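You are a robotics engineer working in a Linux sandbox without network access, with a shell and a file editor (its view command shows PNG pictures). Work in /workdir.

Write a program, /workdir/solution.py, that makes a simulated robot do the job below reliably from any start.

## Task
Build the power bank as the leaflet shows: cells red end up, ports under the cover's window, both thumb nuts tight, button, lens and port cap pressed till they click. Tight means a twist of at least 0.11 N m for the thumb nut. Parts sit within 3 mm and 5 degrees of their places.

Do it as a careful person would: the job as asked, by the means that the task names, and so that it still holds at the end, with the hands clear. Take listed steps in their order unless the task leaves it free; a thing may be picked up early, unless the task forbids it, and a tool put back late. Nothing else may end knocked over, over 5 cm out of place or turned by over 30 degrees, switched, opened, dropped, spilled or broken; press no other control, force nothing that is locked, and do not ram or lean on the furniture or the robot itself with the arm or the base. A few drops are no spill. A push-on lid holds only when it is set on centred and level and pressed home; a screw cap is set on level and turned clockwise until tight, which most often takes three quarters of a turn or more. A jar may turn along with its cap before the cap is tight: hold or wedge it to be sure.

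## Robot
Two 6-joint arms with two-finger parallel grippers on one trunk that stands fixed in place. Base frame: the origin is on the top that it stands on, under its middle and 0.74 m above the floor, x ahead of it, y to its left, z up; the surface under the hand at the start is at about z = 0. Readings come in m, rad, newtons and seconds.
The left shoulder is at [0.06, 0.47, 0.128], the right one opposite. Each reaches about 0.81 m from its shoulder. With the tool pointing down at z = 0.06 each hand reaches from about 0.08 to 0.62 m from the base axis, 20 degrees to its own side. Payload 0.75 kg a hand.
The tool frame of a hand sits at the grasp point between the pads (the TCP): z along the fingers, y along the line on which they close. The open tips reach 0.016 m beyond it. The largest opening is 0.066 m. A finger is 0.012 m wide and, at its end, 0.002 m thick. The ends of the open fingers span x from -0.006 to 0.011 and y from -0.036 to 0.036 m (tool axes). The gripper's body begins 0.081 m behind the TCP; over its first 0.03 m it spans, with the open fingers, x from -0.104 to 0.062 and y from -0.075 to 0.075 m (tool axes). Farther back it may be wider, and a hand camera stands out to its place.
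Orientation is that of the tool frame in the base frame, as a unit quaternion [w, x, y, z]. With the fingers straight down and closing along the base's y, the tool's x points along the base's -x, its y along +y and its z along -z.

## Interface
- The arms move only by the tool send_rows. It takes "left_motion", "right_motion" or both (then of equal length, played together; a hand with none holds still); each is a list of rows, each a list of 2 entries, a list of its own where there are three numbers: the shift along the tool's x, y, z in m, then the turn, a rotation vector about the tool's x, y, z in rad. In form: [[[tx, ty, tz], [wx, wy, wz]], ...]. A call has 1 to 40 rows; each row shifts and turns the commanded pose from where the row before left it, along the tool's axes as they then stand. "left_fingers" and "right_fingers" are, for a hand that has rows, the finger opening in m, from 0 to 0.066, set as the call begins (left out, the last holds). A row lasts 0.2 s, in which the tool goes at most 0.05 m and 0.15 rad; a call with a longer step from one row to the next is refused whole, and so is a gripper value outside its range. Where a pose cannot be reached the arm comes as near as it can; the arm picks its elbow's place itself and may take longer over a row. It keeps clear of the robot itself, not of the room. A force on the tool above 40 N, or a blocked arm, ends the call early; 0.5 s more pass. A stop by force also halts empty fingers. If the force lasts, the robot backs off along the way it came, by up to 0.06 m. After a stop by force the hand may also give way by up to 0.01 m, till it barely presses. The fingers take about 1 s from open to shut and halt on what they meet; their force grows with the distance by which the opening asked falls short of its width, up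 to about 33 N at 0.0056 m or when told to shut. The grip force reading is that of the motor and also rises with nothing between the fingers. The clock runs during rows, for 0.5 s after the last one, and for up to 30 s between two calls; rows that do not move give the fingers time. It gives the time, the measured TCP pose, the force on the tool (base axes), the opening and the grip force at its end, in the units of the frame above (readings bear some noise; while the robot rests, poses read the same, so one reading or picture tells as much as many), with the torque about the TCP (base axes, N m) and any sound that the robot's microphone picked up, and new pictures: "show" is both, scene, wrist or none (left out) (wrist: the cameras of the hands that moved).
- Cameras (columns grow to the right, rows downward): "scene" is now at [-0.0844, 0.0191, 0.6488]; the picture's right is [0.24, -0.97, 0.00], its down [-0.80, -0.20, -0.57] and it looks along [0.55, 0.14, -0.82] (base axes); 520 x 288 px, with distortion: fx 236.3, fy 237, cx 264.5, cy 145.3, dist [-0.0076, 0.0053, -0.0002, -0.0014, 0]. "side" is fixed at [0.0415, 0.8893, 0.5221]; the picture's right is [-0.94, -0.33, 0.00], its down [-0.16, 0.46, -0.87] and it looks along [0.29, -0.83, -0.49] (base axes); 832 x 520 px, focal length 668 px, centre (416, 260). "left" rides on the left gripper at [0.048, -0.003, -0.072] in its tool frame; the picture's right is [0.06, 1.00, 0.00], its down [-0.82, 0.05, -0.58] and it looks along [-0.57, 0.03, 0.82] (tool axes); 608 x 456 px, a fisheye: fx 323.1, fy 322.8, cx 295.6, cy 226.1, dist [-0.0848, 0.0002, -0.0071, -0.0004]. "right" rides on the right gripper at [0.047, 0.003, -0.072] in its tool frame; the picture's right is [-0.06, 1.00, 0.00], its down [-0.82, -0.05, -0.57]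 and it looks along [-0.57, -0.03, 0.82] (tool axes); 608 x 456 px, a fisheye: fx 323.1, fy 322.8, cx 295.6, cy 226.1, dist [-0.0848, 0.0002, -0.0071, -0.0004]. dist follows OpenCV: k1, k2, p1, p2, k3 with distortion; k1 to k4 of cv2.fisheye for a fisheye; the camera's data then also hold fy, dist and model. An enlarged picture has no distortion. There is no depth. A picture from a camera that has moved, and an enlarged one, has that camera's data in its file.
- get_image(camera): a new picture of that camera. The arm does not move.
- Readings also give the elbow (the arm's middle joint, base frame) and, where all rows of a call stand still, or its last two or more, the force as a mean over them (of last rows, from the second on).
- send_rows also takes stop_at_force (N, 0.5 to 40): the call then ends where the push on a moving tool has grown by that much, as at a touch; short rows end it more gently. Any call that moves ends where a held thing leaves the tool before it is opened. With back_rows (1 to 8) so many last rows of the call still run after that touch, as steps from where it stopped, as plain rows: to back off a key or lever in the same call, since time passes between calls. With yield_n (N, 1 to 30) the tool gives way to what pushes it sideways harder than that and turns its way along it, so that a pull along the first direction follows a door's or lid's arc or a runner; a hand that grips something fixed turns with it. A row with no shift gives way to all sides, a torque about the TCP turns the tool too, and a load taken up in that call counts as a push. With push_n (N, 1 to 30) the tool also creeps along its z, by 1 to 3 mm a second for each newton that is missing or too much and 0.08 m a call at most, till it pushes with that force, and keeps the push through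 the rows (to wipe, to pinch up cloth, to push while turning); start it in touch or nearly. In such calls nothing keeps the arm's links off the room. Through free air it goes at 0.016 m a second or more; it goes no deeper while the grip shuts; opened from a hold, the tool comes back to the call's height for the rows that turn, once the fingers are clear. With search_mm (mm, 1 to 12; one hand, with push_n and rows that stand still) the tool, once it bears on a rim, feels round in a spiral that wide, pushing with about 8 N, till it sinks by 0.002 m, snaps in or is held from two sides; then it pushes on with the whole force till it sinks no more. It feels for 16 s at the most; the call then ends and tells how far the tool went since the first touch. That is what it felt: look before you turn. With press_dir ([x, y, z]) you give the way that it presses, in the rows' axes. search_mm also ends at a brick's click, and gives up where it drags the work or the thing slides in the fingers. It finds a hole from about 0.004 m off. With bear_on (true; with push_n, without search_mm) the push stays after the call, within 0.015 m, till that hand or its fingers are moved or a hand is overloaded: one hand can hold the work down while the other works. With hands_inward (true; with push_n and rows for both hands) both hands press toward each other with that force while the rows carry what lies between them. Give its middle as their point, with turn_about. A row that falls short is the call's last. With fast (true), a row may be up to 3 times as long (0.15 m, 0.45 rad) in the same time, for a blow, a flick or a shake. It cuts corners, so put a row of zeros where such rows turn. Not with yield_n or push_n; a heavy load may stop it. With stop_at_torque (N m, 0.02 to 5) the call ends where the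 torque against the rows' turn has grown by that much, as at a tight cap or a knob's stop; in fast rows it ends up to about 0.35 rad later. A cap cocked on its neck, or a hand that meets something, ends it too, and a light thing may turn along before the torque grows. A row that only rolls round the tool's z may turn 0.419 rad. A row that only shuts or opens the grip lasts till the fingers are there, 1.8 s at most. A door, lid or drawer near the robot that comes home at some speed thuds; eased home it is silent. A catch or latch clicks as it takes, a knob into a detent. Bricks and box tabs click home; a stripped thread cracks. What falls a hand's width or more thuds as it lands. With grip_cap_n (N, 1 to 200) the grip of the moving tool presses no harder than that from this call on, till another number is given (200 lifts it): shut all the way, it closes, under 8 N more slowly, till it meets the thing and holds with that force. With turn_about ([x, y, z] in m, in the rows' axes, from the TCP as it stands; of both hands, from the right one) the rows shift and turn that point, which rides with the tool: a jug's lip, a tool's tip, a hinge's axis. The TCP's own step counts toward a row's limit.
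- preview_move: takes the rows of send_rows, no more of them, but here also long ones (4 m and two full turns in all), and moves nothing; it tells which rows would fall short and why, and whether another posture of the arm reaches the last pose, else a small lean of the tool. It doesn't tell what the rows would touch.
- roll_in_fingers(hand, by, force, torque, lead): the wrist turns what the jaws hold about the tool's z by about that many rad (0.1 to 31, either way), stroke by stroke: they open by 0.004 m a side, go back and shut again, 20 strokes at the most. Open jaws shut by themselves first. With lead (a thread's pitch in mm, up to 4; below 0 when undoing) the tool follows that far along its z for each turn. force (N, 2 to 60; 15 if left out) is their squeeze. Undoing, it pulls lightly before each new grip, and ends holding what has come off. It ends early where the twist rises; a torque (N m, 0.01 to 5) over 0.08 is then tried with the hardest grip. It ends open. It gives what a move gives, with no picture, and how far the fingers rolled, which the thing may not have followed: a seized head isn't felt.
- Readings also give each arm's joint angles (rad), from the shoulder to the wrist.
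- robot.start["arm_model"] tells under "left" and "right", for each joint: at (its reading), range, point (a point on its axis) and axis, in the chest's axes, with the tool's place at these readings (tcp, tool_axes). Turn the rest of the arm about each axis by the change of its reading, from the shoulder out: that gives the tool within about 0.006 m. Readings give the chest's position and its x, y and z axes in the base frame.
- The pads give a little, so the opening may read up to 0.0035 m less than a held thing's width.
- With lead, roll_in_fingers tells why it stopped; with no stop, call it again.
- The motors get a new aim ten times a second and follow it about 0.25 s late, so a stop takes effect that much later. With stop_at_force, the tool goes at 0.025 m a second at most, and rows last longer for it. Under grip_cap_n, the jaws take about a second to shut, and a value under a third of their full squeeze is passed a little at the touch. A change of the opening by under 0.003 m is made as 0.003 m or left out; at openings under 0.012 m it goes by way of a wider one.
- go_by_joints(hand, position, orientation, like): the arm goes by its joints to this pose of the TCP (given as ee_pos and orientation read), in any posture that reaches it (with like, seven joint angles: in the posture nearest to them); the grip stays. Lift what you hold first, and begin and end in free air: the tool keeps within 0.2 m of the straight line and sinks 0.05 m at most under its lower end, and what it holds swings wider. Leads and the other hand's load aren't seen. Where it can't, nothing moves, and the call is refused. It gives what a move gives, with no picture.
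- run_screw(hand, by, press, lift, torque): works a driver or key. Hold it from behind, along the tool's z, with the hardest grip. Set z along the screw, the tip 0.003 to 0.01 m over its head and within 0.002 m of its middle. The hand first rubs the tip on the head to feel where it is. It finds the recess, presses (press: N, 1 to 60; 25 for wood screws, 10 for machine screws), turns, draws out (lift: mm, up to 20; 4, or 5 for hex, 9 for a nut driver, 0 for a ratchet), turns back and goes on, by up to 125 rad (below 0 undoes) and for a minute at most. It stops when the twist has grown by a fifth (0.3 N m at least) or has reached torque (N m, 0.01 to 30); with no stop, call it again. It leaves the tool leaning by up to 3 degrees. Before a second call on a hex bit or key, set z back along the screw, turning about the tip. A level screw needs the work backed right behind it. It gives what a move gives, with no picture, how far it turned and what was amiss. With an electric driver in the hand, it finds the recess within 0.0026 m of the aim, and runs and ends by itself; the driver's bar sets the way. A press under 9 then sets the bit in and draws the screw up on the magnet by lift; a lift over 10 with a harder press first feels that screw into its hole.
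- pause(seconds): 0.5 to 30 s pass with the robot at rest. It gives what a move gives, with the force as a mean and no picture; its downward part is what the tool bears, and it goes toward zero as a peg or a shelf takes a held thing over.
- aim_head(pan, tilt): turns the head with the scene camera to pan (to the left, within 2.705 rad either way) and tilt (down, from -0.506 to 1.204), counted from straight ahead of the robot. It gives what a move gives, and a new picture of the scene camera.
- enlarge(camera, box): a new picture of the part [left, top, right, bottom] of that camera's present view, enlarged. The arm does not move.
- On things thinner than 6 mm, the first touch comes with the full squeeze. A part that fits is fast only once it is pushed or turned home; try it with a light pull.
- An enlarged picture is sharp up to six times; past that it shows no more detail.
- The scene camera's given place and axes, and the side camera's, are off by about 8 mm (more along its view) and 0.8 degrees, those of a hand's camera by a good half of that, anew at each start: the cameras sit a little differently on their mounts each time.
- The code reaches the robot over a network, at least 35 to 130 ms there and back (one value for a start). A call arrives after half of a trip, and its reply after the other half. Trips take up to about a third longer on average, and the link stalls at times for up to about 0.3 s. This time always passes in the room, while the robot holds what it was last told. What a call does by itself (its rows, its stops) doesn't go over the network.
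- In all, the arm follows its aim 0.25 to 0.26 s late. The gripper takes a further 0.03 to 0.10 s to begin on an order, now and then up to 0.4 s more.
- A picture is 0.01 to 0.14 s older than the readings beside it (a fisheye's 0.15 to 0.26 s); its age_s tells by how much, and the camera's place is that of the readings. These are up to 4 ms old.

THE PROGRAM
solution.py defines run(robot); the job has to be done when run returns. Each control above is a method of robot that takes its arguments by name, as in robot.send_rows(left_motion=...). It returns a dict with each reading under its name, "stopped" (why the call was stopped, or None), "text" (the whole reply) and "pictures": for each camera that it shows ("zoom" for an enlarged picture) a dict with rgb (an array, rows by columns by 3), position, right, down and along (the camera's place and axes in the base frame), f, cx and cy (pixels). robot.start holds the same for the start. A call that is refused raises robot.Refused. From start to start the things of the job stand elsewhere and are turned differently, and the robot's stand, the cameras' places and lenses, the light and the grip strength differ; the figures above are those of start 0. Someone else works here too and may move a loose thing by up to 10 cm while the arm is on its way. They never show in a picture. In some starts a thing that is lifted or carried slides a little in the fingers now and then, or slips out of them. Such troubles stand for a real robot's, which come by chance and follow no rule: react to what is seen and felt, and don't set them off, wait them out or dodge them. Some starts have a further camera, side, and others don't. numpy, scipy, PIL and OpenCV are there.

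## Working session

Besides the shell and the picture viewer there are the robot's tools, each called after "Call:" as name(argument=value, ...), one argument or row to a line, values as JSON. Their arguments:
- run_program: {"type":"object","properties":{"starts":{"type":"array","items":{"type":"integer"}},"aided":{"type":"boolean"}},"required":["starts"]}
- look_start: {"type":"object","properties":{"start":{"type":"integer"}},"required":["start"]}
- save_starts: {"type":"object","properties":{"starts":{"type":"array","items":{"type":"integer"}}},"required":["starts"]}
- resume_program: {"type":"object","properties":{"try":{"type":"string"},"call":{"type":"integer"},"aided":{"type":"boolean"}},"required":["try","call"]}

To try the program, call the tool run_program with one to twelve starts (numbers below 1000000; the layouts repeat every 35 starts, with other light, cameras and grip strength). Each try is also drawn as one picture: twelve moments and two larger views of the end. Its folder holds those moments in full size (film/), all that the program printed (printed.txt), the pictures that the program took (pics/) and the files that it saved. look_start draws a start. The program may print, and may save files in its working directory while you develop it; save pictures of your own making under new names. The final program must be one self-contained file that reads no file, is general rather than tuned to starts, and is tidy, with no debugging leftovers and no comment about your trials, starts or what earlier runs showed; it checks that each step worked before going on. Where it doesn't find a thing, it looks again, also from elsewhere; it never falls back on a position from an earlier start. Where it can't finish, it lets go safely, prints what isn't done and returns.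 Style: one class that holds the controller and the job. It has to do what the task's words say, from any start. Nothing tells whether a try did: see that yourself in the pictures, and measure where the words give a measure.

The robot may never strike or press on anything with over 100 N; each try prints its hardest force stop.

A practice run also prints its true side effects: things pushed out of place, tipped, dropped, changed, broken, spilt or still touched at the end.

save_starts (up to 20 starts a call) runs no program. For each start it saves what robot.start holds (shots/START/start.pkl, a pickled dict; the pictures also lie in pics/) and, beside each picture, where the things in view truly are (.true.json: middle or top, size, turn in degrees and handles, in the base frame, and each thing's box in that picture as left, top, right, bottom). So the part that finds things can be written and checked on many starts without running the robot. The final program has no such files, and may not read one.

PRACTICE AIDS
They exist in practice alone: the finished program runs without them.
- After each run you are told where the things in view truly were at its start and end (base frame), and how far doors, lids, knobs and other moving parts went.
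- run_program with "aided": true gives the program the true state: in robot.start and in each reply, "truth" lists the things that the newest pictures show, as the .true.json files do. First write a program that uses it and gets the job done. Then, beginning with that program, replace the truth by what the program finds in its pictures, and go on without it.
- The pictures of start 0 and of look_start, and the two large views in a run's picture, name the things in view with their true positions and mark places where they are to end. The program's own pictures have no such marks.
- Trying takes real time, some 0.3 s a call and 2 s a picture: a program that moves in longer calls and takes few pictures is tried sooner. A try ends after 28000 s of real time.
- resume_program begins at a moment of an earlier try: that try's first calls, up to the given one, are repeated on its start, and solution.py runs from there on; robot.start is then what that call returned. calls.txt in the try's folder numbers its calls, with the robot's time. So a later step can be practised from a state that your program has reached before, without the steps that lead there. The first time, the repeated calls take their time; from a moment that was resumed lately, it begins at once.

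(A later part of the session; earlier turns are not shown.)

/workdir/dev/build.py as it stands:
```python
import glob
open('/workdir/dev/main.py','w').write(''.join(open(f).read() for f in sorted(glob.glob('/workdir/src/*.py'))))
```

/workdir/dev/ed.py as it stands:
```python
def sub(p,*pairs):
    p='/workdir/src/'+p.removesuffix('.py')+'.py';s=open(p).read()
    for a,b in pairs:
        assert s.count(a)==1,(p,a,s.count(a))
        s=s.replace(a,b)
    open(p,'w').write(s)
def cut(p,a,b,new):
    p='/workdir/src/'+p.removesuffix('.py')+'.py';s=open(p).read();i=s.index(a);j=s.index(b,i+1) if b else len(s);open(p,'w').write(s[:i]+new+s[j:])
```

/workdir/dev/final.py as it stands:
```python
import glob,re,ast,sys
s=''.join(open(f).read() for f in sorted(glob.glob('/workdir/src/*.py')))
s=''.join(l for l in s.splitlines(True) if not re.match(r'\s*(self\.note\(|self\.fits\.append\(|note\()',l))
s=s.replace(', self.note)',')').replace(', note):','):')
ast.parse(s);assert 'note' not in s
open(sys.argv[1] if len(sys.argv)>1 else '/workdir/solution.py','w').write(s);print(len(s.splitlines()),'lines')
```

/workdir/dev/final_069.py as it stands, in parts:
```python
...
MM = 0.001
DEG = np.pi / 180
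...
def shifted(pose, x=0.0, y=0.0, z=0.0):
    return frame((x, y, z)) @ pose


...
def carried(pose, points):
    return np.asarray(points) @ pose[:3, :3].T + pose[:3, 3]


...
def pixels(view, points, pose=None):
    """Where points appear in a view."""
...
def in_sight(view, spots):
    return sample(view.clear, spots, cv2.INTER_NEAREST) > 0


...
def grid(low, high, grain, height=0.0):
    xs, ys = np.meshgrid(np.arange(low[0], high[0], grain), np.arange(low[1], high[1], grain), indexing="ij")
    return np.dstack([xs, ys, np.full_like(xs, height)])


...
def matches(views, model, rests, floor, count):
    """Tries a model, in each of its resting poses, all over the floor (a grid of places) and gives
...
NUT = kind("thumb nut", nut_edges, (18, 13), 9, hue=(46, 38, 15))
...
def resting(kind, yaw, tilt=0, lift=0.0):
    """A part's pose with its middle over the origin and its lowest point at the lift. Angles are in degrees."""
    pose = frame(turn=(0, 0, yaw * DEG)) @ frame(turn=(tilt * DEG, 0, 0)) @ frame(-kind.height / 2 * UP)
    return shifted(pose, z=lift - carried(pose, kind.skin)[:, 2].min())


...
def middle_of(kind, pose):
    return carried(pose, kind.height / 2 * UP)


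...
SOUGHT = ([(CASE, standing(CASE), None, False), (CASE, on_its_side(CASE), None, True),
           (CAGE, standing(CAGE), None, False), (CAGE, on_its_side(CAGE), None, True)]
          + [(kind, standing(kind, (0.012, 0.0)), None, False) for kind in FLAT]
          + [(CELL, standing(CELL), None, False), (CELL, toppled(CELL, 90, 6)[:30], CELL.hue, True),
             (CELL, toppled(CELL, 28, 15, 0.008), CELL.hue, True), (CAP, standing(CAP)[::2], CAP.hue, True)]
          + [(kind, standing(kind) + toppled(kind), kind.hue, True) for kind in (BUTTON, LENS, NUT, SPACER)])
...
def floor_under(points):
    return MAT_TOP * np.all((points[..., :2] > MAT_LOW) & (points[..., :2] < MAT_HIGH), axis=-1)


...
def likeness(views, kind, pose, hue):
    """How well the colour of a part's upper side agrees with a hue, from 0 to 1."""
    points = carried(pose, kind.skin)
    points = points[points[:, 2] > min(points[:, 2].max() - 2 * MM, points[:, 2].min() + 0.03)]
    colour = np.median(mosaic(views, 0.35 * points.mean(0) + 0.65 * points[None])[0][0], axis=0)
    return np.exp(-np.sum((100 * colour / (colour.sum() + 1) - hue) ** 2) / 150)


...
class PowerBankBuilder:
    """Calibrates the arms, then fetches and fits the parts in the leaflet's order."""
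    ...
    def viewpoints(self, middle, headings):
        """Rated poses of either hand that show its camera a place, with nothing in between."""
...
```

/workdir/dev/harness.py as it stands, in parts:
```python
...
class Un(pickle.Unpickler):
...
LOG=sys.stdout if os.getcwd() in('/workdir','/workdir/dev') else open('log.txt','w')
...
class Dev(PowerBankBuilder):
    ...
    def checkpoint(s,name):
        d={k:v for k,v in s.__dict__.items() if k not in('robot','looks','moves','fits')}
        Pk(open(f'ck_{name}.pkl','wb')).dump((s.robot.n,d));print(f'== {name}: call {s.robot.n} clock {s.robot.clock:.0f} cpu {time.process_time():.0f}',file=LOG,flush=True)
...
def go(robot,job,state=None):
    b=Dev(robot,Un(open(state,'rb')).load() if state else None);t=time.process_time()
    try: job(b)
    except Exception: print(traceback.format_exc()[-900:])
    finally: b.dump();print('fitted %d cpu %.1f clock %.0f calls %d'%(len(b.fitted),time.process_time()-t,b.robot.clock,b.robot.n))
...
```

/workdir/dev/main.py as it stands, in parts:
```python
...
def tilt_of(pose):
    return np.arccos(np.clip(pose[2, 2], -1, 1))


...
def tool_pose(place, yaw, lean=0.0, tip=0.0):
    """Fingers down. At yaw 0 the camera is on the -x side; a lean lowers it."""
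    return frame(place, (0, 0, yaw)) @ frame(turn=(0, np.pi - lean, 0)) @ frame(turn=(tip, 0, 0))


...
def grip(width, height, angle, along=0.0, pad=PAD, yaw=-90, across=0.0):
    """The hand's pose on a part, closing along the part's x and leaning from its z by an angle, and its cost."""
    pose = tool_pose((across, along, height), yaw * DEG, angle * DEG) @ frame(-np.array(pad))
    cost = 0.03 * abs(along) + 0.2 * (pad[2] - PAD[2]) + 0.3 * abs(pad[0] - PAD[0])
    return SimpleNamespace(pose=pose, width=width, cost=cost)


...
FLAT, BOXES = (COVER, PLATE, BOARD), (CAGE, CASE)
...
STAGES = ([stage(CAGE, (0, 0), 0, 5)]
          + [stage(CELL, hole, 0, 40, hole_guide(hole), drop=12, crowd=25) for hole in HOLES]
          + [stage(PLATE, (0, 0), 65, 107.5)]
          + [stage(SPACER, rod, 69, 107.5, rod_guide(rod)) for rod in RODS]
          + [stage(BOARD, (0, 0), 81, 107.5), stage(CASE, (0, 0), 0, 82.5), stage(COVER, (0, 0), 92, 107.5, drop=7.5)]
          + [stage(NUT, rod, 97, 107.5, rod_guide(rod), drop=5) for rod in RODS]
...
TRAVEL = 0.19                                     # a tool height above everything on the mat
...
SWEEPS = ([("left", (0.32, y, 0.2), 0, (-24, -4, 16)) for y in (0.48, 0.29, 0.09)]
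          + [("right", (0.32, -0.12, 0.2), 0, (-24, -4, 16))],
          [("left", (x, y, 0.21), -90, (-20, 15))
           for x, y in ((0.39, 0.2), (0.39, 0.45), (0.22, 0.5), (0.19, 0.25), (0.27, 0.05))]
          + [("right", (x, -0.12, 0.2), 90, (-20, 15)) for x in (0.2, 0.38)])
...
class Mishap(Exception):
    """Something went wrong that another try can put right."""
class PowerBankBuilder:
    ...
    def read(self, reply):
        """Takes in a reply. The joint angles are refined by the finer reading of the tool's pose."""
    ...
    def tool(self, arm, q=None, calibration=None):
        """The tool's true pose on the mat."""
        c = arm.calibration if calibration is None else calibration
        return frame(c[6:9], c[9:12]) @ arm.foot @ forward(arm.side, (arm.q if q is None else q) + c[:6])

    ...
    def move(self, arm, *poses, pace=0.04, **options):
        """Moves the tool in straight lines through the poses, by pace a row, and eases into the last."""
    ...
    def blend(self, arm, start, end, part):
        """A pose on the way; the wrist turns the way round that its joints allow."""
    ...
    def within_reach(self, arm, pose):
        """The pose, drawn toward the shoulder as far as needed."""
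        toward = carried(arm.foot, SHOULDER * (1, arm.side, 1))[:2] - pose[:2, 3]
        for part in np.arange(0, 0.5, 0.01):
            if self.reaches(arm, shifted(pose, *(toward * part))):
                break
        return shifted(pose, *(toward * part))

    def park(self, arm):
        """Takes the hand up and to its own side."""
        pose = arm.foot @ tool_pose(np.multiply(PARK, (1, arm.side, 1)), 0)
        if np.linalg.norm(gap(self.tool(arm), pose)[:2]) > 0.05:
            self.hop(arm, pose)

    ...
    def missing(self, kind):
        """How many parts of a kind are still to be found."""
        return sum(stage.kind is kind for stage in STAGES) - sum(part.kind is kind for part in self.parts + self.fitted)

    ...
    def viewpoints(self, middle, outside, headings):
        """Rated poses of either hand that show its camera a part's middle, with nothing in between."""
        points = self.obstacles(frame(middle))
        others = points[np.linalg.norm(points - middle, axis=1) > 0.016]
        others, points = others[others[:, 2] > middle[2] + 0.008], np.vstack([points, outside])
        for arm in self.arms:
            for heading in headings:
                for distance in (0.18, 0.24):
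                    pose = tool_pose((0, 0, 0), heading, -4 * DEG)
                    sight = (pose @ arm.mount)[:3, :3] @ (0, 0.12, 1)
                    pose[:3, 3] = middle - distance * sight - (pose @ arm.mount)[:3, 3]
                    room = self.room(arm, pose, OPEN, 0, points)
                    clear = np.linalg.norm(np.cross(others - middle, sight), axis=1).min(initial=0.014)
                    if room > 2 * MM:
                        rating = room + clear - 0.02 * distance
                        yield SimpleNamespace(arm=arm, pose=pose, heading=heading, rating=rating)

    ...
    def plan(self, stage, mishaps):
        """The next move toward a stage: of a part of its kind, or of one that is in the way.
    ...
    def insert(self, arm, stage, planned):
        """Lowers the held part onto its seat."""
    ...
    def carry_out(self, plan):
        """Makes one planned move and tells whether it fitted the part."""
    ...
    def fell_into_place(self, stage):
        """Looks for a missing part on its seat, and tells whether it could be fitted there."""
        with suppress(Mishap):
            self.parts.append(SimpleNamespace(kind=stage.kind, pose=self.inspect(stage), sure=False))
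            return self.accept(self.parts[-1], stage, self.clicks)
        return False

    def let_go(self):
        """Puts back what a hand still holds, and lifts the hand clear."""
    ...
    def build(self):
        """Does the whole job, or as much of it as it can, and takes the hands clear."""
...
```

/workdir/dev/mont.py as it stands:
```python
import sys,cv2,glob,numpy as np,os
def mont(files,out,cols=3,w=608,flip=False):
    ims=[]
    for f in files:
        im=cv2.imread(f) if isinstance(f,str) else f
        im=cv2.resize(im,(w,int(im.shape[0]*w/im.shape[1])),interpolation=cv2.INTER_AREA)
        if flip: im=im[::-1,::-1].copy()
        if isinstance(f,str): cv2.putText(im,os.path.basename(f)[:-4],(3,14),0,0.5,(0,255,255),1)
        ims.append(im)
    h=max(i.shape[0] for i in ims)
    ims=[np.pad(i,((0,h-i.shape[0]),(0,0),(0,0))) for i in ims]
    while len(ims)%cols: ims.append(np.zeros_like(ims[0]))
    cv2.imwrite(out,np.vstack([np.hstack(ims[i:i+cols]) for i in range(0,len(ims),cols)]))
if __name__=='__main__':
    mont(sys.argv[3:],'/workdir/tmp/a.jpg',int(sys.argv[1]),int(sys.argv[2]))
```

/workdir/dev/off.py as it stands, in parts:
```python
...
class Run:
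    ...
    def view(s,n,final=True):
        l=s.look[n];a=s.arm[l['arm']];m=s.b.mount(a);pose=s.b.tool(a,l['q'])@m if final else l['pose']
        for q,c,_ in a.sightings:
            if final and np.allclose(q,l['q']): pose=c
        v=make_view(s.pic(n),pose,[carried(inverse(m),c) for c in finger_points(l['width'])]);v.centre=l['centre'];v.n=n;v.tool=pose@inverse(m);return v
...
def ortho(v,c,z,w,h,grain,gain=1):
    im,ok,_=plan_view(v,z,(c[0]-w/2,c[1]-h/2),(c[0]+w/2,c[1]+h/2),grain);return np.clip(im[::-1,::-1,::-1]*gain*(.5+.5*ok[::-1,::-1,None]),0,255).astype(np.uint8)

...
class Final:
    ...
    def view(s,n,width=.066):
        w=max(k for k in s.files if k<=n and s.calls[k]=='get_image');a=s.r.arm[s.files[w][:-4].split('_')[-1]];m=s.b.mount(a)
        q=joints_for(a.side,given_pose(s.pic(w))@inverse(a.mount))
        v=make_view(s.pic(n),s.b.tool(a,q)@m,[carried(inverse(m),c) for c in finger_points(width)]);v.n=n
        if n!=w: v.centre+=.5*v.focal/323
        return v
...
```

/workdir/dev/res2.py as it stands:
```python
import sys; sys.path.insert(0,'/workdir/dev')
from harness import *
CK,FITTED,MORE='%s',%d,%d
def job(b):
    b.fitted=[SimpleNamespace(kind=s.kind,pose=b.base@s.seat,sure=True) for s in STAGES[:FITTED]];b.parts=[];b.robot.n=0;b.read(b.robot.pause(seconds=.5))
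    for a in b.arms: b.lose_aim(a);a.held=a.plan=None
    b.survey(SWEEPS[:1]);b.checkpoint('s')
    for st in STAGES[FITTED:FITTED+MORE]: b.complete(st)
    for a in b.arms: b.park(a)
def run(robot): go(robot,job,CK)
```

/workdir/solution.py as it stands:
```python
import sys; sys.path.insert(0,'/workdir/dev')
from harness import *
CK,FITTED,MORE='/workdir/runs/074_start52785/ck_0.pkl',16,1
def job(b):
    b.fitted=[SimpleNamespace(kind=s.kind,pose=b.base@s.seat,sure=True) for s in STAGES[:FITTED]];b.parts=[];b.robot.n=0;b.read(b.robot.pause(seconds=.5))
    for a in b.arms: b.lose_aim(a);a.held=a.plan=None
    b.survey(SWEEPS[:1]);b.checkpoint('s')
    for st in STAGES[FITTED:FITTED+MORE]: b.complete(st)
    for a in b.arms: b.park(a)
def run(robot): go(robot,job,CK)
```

Call:
resume_program(
  try="070_start52785",
  call=721,
)

```text
start 52785: the program ran to its end; ended at 1624 s after 399 calls; force stops 0; side effects: none; picture: runs/077_start52785/film.png
truly, at the start (base frame, m): cell cage middle [0.418, 0.27, 0.028], turned -90.0 degrees; cell middle [0.215, 0.432, 0.041], turned 95.0 degrees; cell middle [0.248, 0.39, 0.041], turned -90.0 degrees; cell middle [0.248, 0.34, 0.041], turned -90.0 degrees; cell middle [0.285, 0.263, 0.041], turned -109.0 degrees; cell middle [0.3, 0.44, 0.041], turned -90.0 degrees; cell middle [0.3, 0.39, 0.041], turned -90.0 degrees; cell middle [0.3, 0.34, 0.041], turned -90.0 degrees; cell middle [0.329, 0.26, 0.041], turned 176.0 degrees; contact plate middle [0.251, 0.01, 0.022], turned -90.0 degrees; spacer middle [0.225, -0.074, 0.014], turned -112.0 degrees; spacer middle [0.209, -0.115, 0.014], turned 72.0 degrees; charger board middle [0.331, 0.01, 0.026], turned -90.0 degrees; orange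 case middle [0.413, 0.405, 0.054], turned -90.0 degrees; top cover middle [0.418, 0.01, 0.026], turned -90.0 degrees; thumb nut middle [0.305, -0.127, 0.015], turned 5.0 degrees
truly, at the end (base frame, m): charger board middle [0.308, 0.168, 0.103], turned -90.0 degrees; orange case middle [0.308, 0.169, 0.062], turned -90.0 degrees; top cover middle [0.307, 0.169, 0.113], turned -90.0 degrees; thumb nut middle [0.308, 0.221, 0.119], turned -69.0 degrees; thumb nut middle [0.066, 0.069, 0.009], turned 19.0 degrees; button cap middle [0.431, -0.092, 0.014], turned -90.0 degrees; torch lens middle [0.385, 0.097, 0.014], turned 156.0 degrees; port cap middle [0.397, 0.143, 0.016], turned 53.0 degrees; foot plate middle [0.308, 0.169, 0.065], turned -90.0 degrees; power bank work board middle [0.343, 0.17, 0.012], turned -90.0 degrees; small flat plug middle [0.366, -0.432, 0.004], turned -90.0 degrees; wide plug middle [0.367, -0.484, 0.005], turned -90.0 degrees; white charging lead middle [0.267, -0.458, 0.002]; wide plug middle [0.367, -0.36, 0.005], turned -90.0 degrees; black charging lead middle [0.267, -0.334, 0.002]; round pin plug middle [0.37, -0.308, 0.005], turned -90.0 degrees
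79 stage 16 MISHAP it is not to be seen
thumb nut: it is not to be seen
126 stage 16 MISHAP it is not to be seen
thumb nut: it is not to be seen
216 stage 16 MISHAP it is not to be seen
thumb nut: it is not to be seen
308 stage 16 MISHAP it is not to be seen
thumb nut: it is not to be seen
399 stage 16 MISHAP it is not to be seen
thumb nut: it is not to be seen
Traceback (most recent call last):
  File "/workdir/dev/harness.py", line 55, in go
    try: job(b)
         ~~~^^^
  File "solution.py", line 8, in job
    for st in STAGES[FITTED:FITTED+MORE]: b.complete(st)
                                          ~~~~~~~~~~^^^^
  File "/workdir/dev/harness.py", line 47, in complete
    super().complete(stage);s.checkpoint(str(len(s.fitted)));s.dump()
    ~~~~~~~~~~~~~~~~^^^^^^^
  File "/workdir/dev/main.py", line 1847, in complete
    raise Unfinished(f"{stage.kind.name}: {mishaps[-1] if mishaps else 'the hand cannot take it'}")
main.Unfinished: thumb nut: it is not to be seen

fitted 16 cpu 21.2 clock 1624 calls 399
```

```bash
cd /workdir; grep "identify th\|survey\|PLAN\|level\|MISHAP\|stopped" runs/077_start52785/log.txt | cut -c1-200 | head -24
```

```text
71 survey port cap 397 143 16 y143 t3; button 431 -92 14 y180 t0; lens 385 97 14 y180 t0
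79 MISHAP it is not to be seen
117 survey port cap 397 143 16 y143 t3; button 431 -92 14 y180 t0; lens 385 97 14 y180 t0
126 MISHAP it is not to be seen
207 survey port cap 397 143 16 y143 t3; button 431 -92 14 y180 t0; lens 385 97 14 y180 t0
216 MISHAP it is not to be seen
299 survey port cap 397 143 16 y143 t3; button 431 -92 14 y180 t0; lens 385 97 14 y180 t0
308 MISHAP it is not to be seen
390 survey port cap 397 143 16 y143 t3; button 431 -92 14 y180 t0; lens 385 97 14 y180 t0
399 MISHAP it is not to be seen
```

```bash
cd /workdir; cp dev/final_069.py solution.py; cat > dev/t101.py <<'E'
from off import *
r=Run('077_start52785');n,d=Un(open(r.d+'/ck_s.pkl','rb')).load();b=PowerBankBuilder.__new__(PowerBankBuilder);b.__dict__.update(d);b.note=print
ns=[l['n'] for l in r.looks if 126<l['n']<207 and l['box'] is None];vs=[r.view(n) for n in ns];print(ns)
P=np.array([.066,.069,.009])
print([(v.n,pixels(v,P[None])[0].round(),bool(in_sight(v,pixels(v,P[None]))[0])) for v in vs if in_sight(v,pixels(v,P[None]))[0]])
floor=grid((0.02,-0.28),(0.55,0.61),1.5*MM);floor[...,2]=floor_under(floor)
for k,rests,hue,_ in SOUGHT:
    if k is NUT:
        for V in(vs[:12],vs[:26]):
            m=[(s*likeness(V,k,p,hue),s,*1000*middle_of(k,p)) for s,p in matches(V,k.edges,rests,floor,30)];print(np.array(sorted(m)[::-1][:4]))
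pose=shifted(resting(NUT,19,90),.066,.069,0);print([(o.arm.name,round(o.heading/DEG),round(o.rating*1000)) for o in b.viewpoints(P,carried(pose,NUT.skin),np.arange(8)*np.pi/4)])
mont([ortho(V,(.12,.1),.008,.26,.4,.001) for V in (vs[:12],vs[:26])],'/workdir/tmp/a.jpg',2,500)
E
cd dev; python3 t101.py
```

```text
[129, 132, 135, 138, 141, 144, 147, 150, 153, 157, 160, 163, 167, 170, 173, 176, 179, 182, 185, 188, 191, 194, 198, 201, 204]
[(173, array([ 91., 396.]), True), (179, array([183., 438.]), True), (182, array([196., 283.]), True), (185, array([170., 320.]), True), (194, array([89., 33.]), True), (198, array([430., 335.]), True)]
[[  0.87   0.97 384.5   96.5   16.89]
 [  0.33   0.55 330.5  225.5   16.89]
 [  0.28   0.51 284.   207.5   16.89]
 [  0.27   0.53 549.5  458.     8.89]]
[[  0.88   0.96 384.5   96.5   16.89]
 [  0.77   0.86  66.5   69.5    8.89]
 [  0.33   0.58 330.5  225.5   16.89]
 [  0.25   0.49 282.5  207.5   16.89]]
[('left', 135, 15), ('left', 135, 14)]
```

```bash
cd /workdir; python3 - <<'E'
import sys;sys.path.insert(0,'dev')
from ed import *
sub('d_find',('''                for distance in (0.18, 0.24):
                    pose = tool_pose((0, 0, 0), heading, -4 * DEG)
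''','''                for distance, lean in ((0.18, -4 * DEG), (0.24, -4 * DEG), (0.25, 15 * DEG)):
                    pose = tool_pose((0, 0, 0), heading, lean)
'''),('room + clear - 0.02 * distance','room + clear - 0.02 * distance - 0.01 * lean'))
E
python3 dev/build.py; cat > dev/t101.py <<'E'
from off import *
r=Run('077_start52785');n,d=Un(open(r.d+'/ck_s.pkl','rb')).load();b=PowerBankBuilder.__new__(PowerBankBuilder);b.__dict__.update(d);b.note=lambda *a:None
base=list(b.parts)
for x,y,yaw in((.066,.069,19),(.066,.069,109),(.066,.069,199),(.066,.069,289),(.1,0,30),(.05,.15,60),(.06,-.1,100),(.12,.05,200),(.03,.25,10)):
    pose=shifted(resting(NUT,yaw,90),x,y,0);P=middle_of(NUT,pose);b.parts=list(base)
    vp=sorted({(o.arm.name[0],round(o.heading/DEG)) for o in b.viewpoints(P,carried(pose,NUT.skin),np.arange(8)*np.pi/4)})
    b.parts=base+[SimpleNamespace(kind=NUT,pose=pose,sure=True)]
    try: pl=b.plan(STAGES[16],0);s='%s %.1f'%(pl.arm.name,1000*pl.rating)
    except Mishap as m: s=str(m)
    print(x,y,yaw,' '.join('%s%d'%v for v in vp),'|',s)
E
cd dev; python3 t101.py
```

```text
0.066 0.069 19 l135 l180 l225 l270 l315 r135 | right 2.9
0.066 0.069 109 l135 l180 l225 l270 l315 r135 | left 3.2
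0.066 0.069 199 l135 l180 l225 l270 l315 r135 | left 2.5
0.066 0.069 289 l135 l180 l225 l270 l315 r135 | left 2.7
0.1 0 30 l180 l225 l270 r90 r135 r180 r225 | right 3.0
0.05 0.15 60 l0 l135 l180 l225 l270 l315 r135 | left 3.3
0.06 -0.1 100 l225 r45 r90 r135 r180 r225 | right 3.1
0.12 0.05 200 l135 l180 l225 l270 l315 r90 r135 r180 | left 2.8
0.03 0.25 10 l0 l45 l135 l180 l225 l270 l315 | left 3.3
```

```bash
cd /workdir; python3 -c "print(open('dev/res2.py').read()%('/workdir/runs/074_start52785/ck_0.pkl',16,1))" > solution.py
```

```text
(no output)
```

Call:
resume_program(
  try="070_start52785",
  call=721,
)

```text
start 52785: the program ran to its end; ended at 1695 s after 345 calls; force stops 0; side effects: none; picture: runs/078_start52785/film.png
truly, at the start (base frame, m): cell cage middle [0.418, 0.27, 0.028], turned -90.0 degrees; cell middle [0.215, 0.432, 0.041], turned 95.0 degrees; cell middle [0.248, 0.39, 0.041], turned -90.0 degrees; cell middle [0.248, 0.34, 0.041], turned -90.0 degrees; cell middle [0.285, 0.263, 0.041], turned -109.0 degrees; cell middle [0.3, 0.44, 0.041], turned -90.0 degrees; cell middle [0.3, 0.39, 0.041], turned -90.0 degrees; cell middle [0.3, 0.34, 0.041], turned -90.0 degrees; cell middle [0.329, 0.26, 0.041], turned 176.0 degrees; contact plate middle [0.251, 0.01, 0.022], turned -90.0 degrees; spacer middle [0.225, -0.074, 0.014], turned -112.0 degrees; spacer middle [0.209, -0.115, 0.014], turned 72.0 degrees; charger board middle [0.331, 0.01, 0.026], turned -90.0 degrees; orange case middle [0.413, 0.405, 0.054], turned -90.0 degrees; top cover middle [0.418, 0.01, 0.026], turned -90.0 degrees; thumb nut middle [0.305, -0.127, 0.015], turned 5.0 degrees
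truly, at the end (base frame, m): charger board middle [0.308, 0.168, 0.103], turned -90.0 degrees; orange case middle [0.307, 0.169, 0.062], turned -90.0 degrees; top cover middle [0.307, 0.169, 0.113], turned -90.0 degrees; thumb nut middle [0.307, 0.221, 0.119], turned -68.0 degrees; thumb nut middle [0.307, 0.117, 0.119], turned -11.0 degrees; button cap middle [0.431, -0.092, 0.014], turned -90.0 degrees; torch lens middle [0.385, 0.097, 0.014], turned 156.0 degrees; port cap middle [0.396, 0.144, 0.016], turned 53.0 degrees; small flat plug middle [0.366, -0.432, 0.004], turned -90.0 degrees; wide plug middle [0.367, -0.484, 0.005], turned -90.0 degrees; white charging lead middle [0.267, -0.458, 0.002]; wide plug middle [0.367, -0.36, 0.005], turned -90.0 degrees; black charging lead middle [0.267, -0.334, 0.002]; round pin plug middle [0.37, -0.308, 0.005], turned -90.0 degrees; wide plug middle [0.367, -0.556, 0.005], turned -90.0 degrees; black phone middle [0.501, -0.372, 0.032], turned -90.0 degrees
79 stage 16 MISHAP it is not to be seen
thumb nut: it is not to be seen
126 stage 16 MISHAP it is not to be seen
thumb nut: it is not to be seen
fitted 17 cpu 25.2 clock 1695 calls 345
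```

```bash
cd /workdir; grep "identify th\|survey\|PLAN\|level\|MISHAP\|stopped" runs/078_start52785/log.txt | cut -c1-200 | head -24
```

```text
71 survey port cap 397 144 16 y143 t0; button 431 -92 14 y180 t0; lens 385 97 14 y180 t0
79 MISHAP it is not to be seen
117 survey port cap 397 144 16 y143 t0; button 431 -92 14 y180 t0; lens 385 97 14 y180 t0
126 MISHAP it is not to be seen
216 identify thumb nut [66.5  69.5   8.89] ['thum t90 y-161 z9 0.92 105', 'thum t90 y-161 z9 0.91 101', 'thum t34 y151 z8 0.67 43', 'thum t90 y17 z9 0.55 12', 'thum t90 y21 z9 0.54 10']
216 survey port cap 397 144 16 y143 t0; button 431 -92 14 y180 t0; lens 385 97 14 y180 t0; thumb nut 67 69 9 y-161 t90
216   level [-1000.0]
216   level [np.float64(2.5)]
216 PLAN left thumb nut shift 2.5 alpha 58 [68.82 63.16  8.89] [371.57 340.     9.31] tilts 32 44
245 identify thumb nut [370.61 339.38  15.62] ['thum t0 y180 z14 0.88 90', 'thum t180 y-2 z17 0.62 28', 'thum t98 y85 z18 0.47 -6', 'thum t39 y0 z16 0.47 -8', 'thum t81 y-92 z17 0.45 -11']
245   level [np.float64(4.3)]
245 PLAN left thumb nut fit 4.3 alpha 0 [369.71 339.87   8.  ] [307.04 117.33 118.01] tilts 0 0
  [329] stopped: stopped in row 21 (left hand): the torque grew by the amount asked; the commanded pose is now the measured one
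```

```bash
cd /workdir; cat > dev/drop3.py <<'E'
import sys; sys.path.insert(0,'/workdir/dev')
from harness import *
import harness
CK,FITTED,FS='%s',%d,%s
class Dropper(Dev):
    def travel(b,arm,pose,height=TRAVEL,**o):
        if arm.held is not None and arm.plan.stage is not None and FS:
            kind=arm.plan.part.kind;T=b.tool(arm);f=FS.pop(0);b.park(b.left if arm is b.right else b.right)
            top=lambda p:b.within_reach(arm,shifted(p,z=max(height-p[2,3],0)))
            mid=b.blend(arm,top(T),top(pose),f);b.move(arm,top(T),mid);nxt=b.blend(arm,top(T),top(pose),f+.1)
            at=middle_of(kind,b.tool(arm)@arm.held);arm.held=None;b.move(arm,nxt,pace=.015,fingers=arm.plan.grip.width+.008)
            b.note('DROP',kind.name,f,1000*at);b.story+='\n %%d f%%.2f at %%.0f %%.0f'%%(b.robot.n,f,*1000*at[:2]);raise Mishap('dropped')
        return super().travel(arm,pose,height,**o)
    def survey(b,sweeps):
        super().survey(sweeps);k=STAGES[FITTED].kind
        b.story+=' >'+','.join('(%%.0f %%.0f %%.0f t%%.0f)'%%(*1000*middle_of(p.kind,p.pose),tilt_of(p.pose)/DEG) for p in b.parts if p.kind is k);b.checkpoint('s')
    def note(b,*w):
        print(b.robot.n,*w,file=LOG,flush=True)
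        if w[0]=='PLAN': b.story+=' %%s%%.0f'%%(w[3][0],w[4])
        if str(w[0]).startswith('JAM'): b.story+=' jam'
harness.Dev=Dropper
def job(b):
    b.story='';b.robot.n=0;st=STAGES[FITTED];bad=0;b.parts=[p for p in b.parts if p.kind in FLAT+BOXES or True]
    try:
        while bad<3:
            try:
                if b.missing(st.kind) and b.fell_into_place(st): b.story+=' fell in place';break
                if not any(p.kind is st.kind for p in b.parts): raise Mishap('not seen')
                if b.carry_out(b.plan(st,bad)): b.story+=' FITTED';break
            except Mishap as m:
                bad=0 if str(m)=='dropped' else bad+1
                if bad: b.story+=' [%%d %%s]'%%(b.robot.n,str(m)[-22:])
                b.let_go()
                if bad<3: b.survey(SWEEPS[:1+(bad>0)])
    finally: print(b.story)
def run(robot): go(robot,job,CK)
E
cat > dev/mkdrop.sh <<'E'
#!/bin/bash
cd /workdir; python3 dev/build.py; python3 -c "print(open('dev/drop3.py').read()%('/workdir/runs/$1/ck_$2.pkl',$2,'[$3]'))" > solution.py
E
chmod +x dev/mkdrop.sh; dev/mkdrop.sh 068_start146 9 .3,.5,.6,.7,.4,.8; python3 -m py_compile solution.py
```

```text
(no output)
```

Call:
resume_program(
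  try="068_start146",
  call=518,
)

```text
start 146: the program ran to its end; ended at 1252 s after 404 calls; force stops 0; side effects: none; picture: runs/079_start146/film.png
truly, at the start (base frame, m): cell cage middle [0.418, 0.27, 0.028], turned -90.0 degrees; cell middle [0.239, 0.469, 0.041], turned -2.0 degrees; cell middle [0.248, 0.39, 0.041], turned -90.0 degrees; cell middle [0.248, 0.34, 0.041], turned -90.0 degrees; cell middle [0.278, 0.305, 0.041], turned -134.0 degrees; cell middle [0.337, 0.469, 0.041], turned 103.0 degrees; cell middle [0.3, 0.39, 0.041], turned -90.0 degrees; cell middle [0.3, 0.34, 0.041], turned -90.0 degrees; cell middle [0.328, 0.28, 0.041], turned 5.0 degrees; contact plate middle [0.251, 0.01, 0.022], turned -90.0 degrees; spacer middle [0.232, -0.115, 0.014], turned -130.0 degrees; spacer middle [0.327, -0.103, 0.014], turned 163.0 degrees; charger board middle [0.331, 0.01, 0.026], turned -90.0 degrees; orange case middle [0.413, 0.405, 0.054], turned -90.0 degrees; top cover middle [0.418, 0.01, 0.026], turned -90.0 degrees; thumb nut middle [0.293, -0.136, 0.015], turned -106.0 degrees
truly, at the end (base frame, m): cell cage middle [0.308, 0.17, 0.036], turned -90.0 degrees; cell middle [0.296, 0.202, 0.049], turned -99.0 degrees; cell middle [0.318, 0.202, 0.049], turned -138.0 degrees; cell middle [0.297, 0.139, 0.049], turned -87.0 degrees; cell middle [0.297, 0.16, 0.049], turned -146.0 degrees; cell middle [0.318, 0.181, 0.049], turned 12.0 degrees; cell middle [0.318, 0.16, 0.049], turned -159.0 degrees; cell middle [0.297, 0.181, 0.049], turned -86.0 degrees; cell middle [0.318, 0.139, 0.049], turned -87.0 degrees; contact plate middle [0.251, 0.105, 0.01], turned 110.0 degrees; spacer middle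 [0.232, -0.115, 0.014], turned -130.0 degrees; spacer middle [0.327, -0.103, 0.014], turned 163.0 degrees; charger board middle [0.332, 0.01, 0.026], turned -90.0 degrees; orange case middle [0.413, 0.405, 0.054], turned -90.0 degrees; top cover middle [0.418, 0.01, 0.026], turned -90.0 degrees; thumb nut middle [0.293, -0.136, 0.015], turned -106.0 degrees
 f4
 11 f0.30 at 267 56 >(276 55 21 t19) s-2 f-1
 92 f0.50 at 221 82 >(222 84 10 t0) f-2
 145 f0.60 at 253 137 >(186 118 8 t6) f4
 198 f0.70 at 270 156 >(251 105 10 t0) [237 o room for the fingers] >(251 105 10 t0) [321 o room for the fingers] >(251 105 10 t0) [404 o room for the fingers]
fitted 9 cpu 92.4 clock 1252 calls 404
```

```bash
cd /workdir; python3 dev/build.py; python3 dev/final.py; python3 dev/lint.py solution.py; wc -l solution.py; cp solution.py dev/final_080.py; rm -rf tmp/src_080; cp -r src tmp/src_080; diff dev/final_069.py solution.py
```

```text
1853 lines
unused method __init__
unused global run
Counter({120: 7})
['shifted', 'inverse', 'turn_of', 'yaw_of', 'tilt_of', 'between', 'carried', 'conceal', 'given_pose', 'sample', 'in_sight', 'edge_rows', 'rectangle', 'cylinder', 'grid', 'cage_edges', 'cell_edges', 'plate_edges', 'spacer_edges', 'board_edges', 'case_edges', 'cover_edges', 'nut_edges', 'cap_edges', 'button_edges', 'lens_edges', 'border_edges', 'standing', 'toppled', 'middle_of', 'floor_under', 'hole_guide', 'rod_guide', 'cover_guide', 'same_place', 'run', '__init__', 'picture', 'lift', 'fingers', 'model', 'model']
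[]
1853 solution.py
474a475
> STACK_SIDES = ((0, (0, -0.08)), (90, (0.05, 0)), (270, (-0.05, 0)), (180, (0, 0.08)))      # a yaw and a place
714a716
> # Without any ways to rest, it is sought where it could lean on the stack.
717a720
>           + [(kind, None, None, True) for kind in FLAT]
817a821,822
>     if rests is None:
>         return [shifted(resting(kind, yaw, 55, MAT_TOP), *(BASE[:2] + place)) for yaw, place in STACK_SIDES]
832a838,841
>     heading = np.arctan2(pose[0, 2], -pose[1, 2]) / DEG
>     if kind in FLAT and tilt_of(pose) > FALLEN:
>         return [resting(kind, heading + turn + 90 - 90 * end, end * tilt, lift) for end in (1, -1)[:2 // kind.turns]
>                 for turn in range(-40, 41, 10) for tilt in range(25, 80, 10) for lift in (0, 0.012)]
834d842
<         heading = np.arctan2(pose[0, 2], -pose[1, 2]) / DEG
846c854,855
<     guesses, middle, doubt = [], middle_of(kind, pose), 0.04 if kind in BOXES else 0.016 if kind is CELL else 0.006
---
>     guesses, middle = [], middle_of(kind, pose)
>     doubt = 0.04 if kind in BOXES + FLAT else 0.016 if kind is CELL else 0.006
1241c1250
<         floor = grid((0.08, -0.28), (0.55, 0.61), 1.5 * MM)
---
>         floor = grid((0.02, -0.28), (0.55, 0.61), 1.5 * MM)
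1260,1261c1269,1270
<     def viewpoints(self, middle, headings):
<         """Rated poses of either hand that show its camera a place, with nothing in between."""
---
>     def viewpoints(self, middle, outside, headings):
>         """Rated poses of either hand that show its camera a part's middle, with nothing in between."""
1264c1273
<         others = others[others[:, 2] > middle[2] + 0.008]
---
>         others, points = others[others[:, 2] > middle[2] + 0.008], np.vstack([points, outside])
1267,1268c1276,1277
<                 for distance in (0.18, 0.24):
<                     pose = tool_pose((0, 0, 0), heading, -4 * DEG)
---
>                 for distance, lean in ((0.18, -4 * DEG), (0.24, -4 * DEG), (0.25, 15 * DEG)):
>                     pose = tool_pose((0, 0, 0), heading, lean)
1274c1283
<                         rating = room + clear - 0.02 * distance
---
>                         rating = room + clear - 0.02 * distance - 0.01 * lean
1280,1283c1289,1298
<         first = np.arctan2(pose[1, 2], pose[0, 2])
<         options = list(self.viewpoints(middle, first + np.arange(0, 2 * np.pi, np.pi / 4)))
<         pairs = [(a.rating + b.rating + 0.002 * abs(np.cos(a.heading - first)), a, b) for a in options for b in options
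<                  if a.arm is b.arm and 1 < (a.heading - b.heading) % (2 * np.pi) < 2.5]
---
>         facing = np.arctan2(-pose[1, 2], -pose[0, 2])
>         options = list(self.viewpoints(middle, carried(pose, kind.skin), facing + np.arange(8) * np.pi / 4))
>         pairs = [(a, b) for a in options for b in options
>                  if a.arm is b.arm and -0.8 < np.cos(a.heading - b.heading) < 0.5]
> 
>         def worth(pair):
>             """A flat part is best seen from its top side, any other part once along its axis."""
>             first, second = (np.cos(option.heading - facing) for option in pair)
>             return pair[0].rating + pair[1].rating + 0.002 * (2 * first + second if kind in FLAT else abs(first))
> 
1285c1300
<         for option in max(pairs, key=lambda pair: pair[0], default=())[1:]:
---
>         for option in max(pairs, key=worth, default=()):
```

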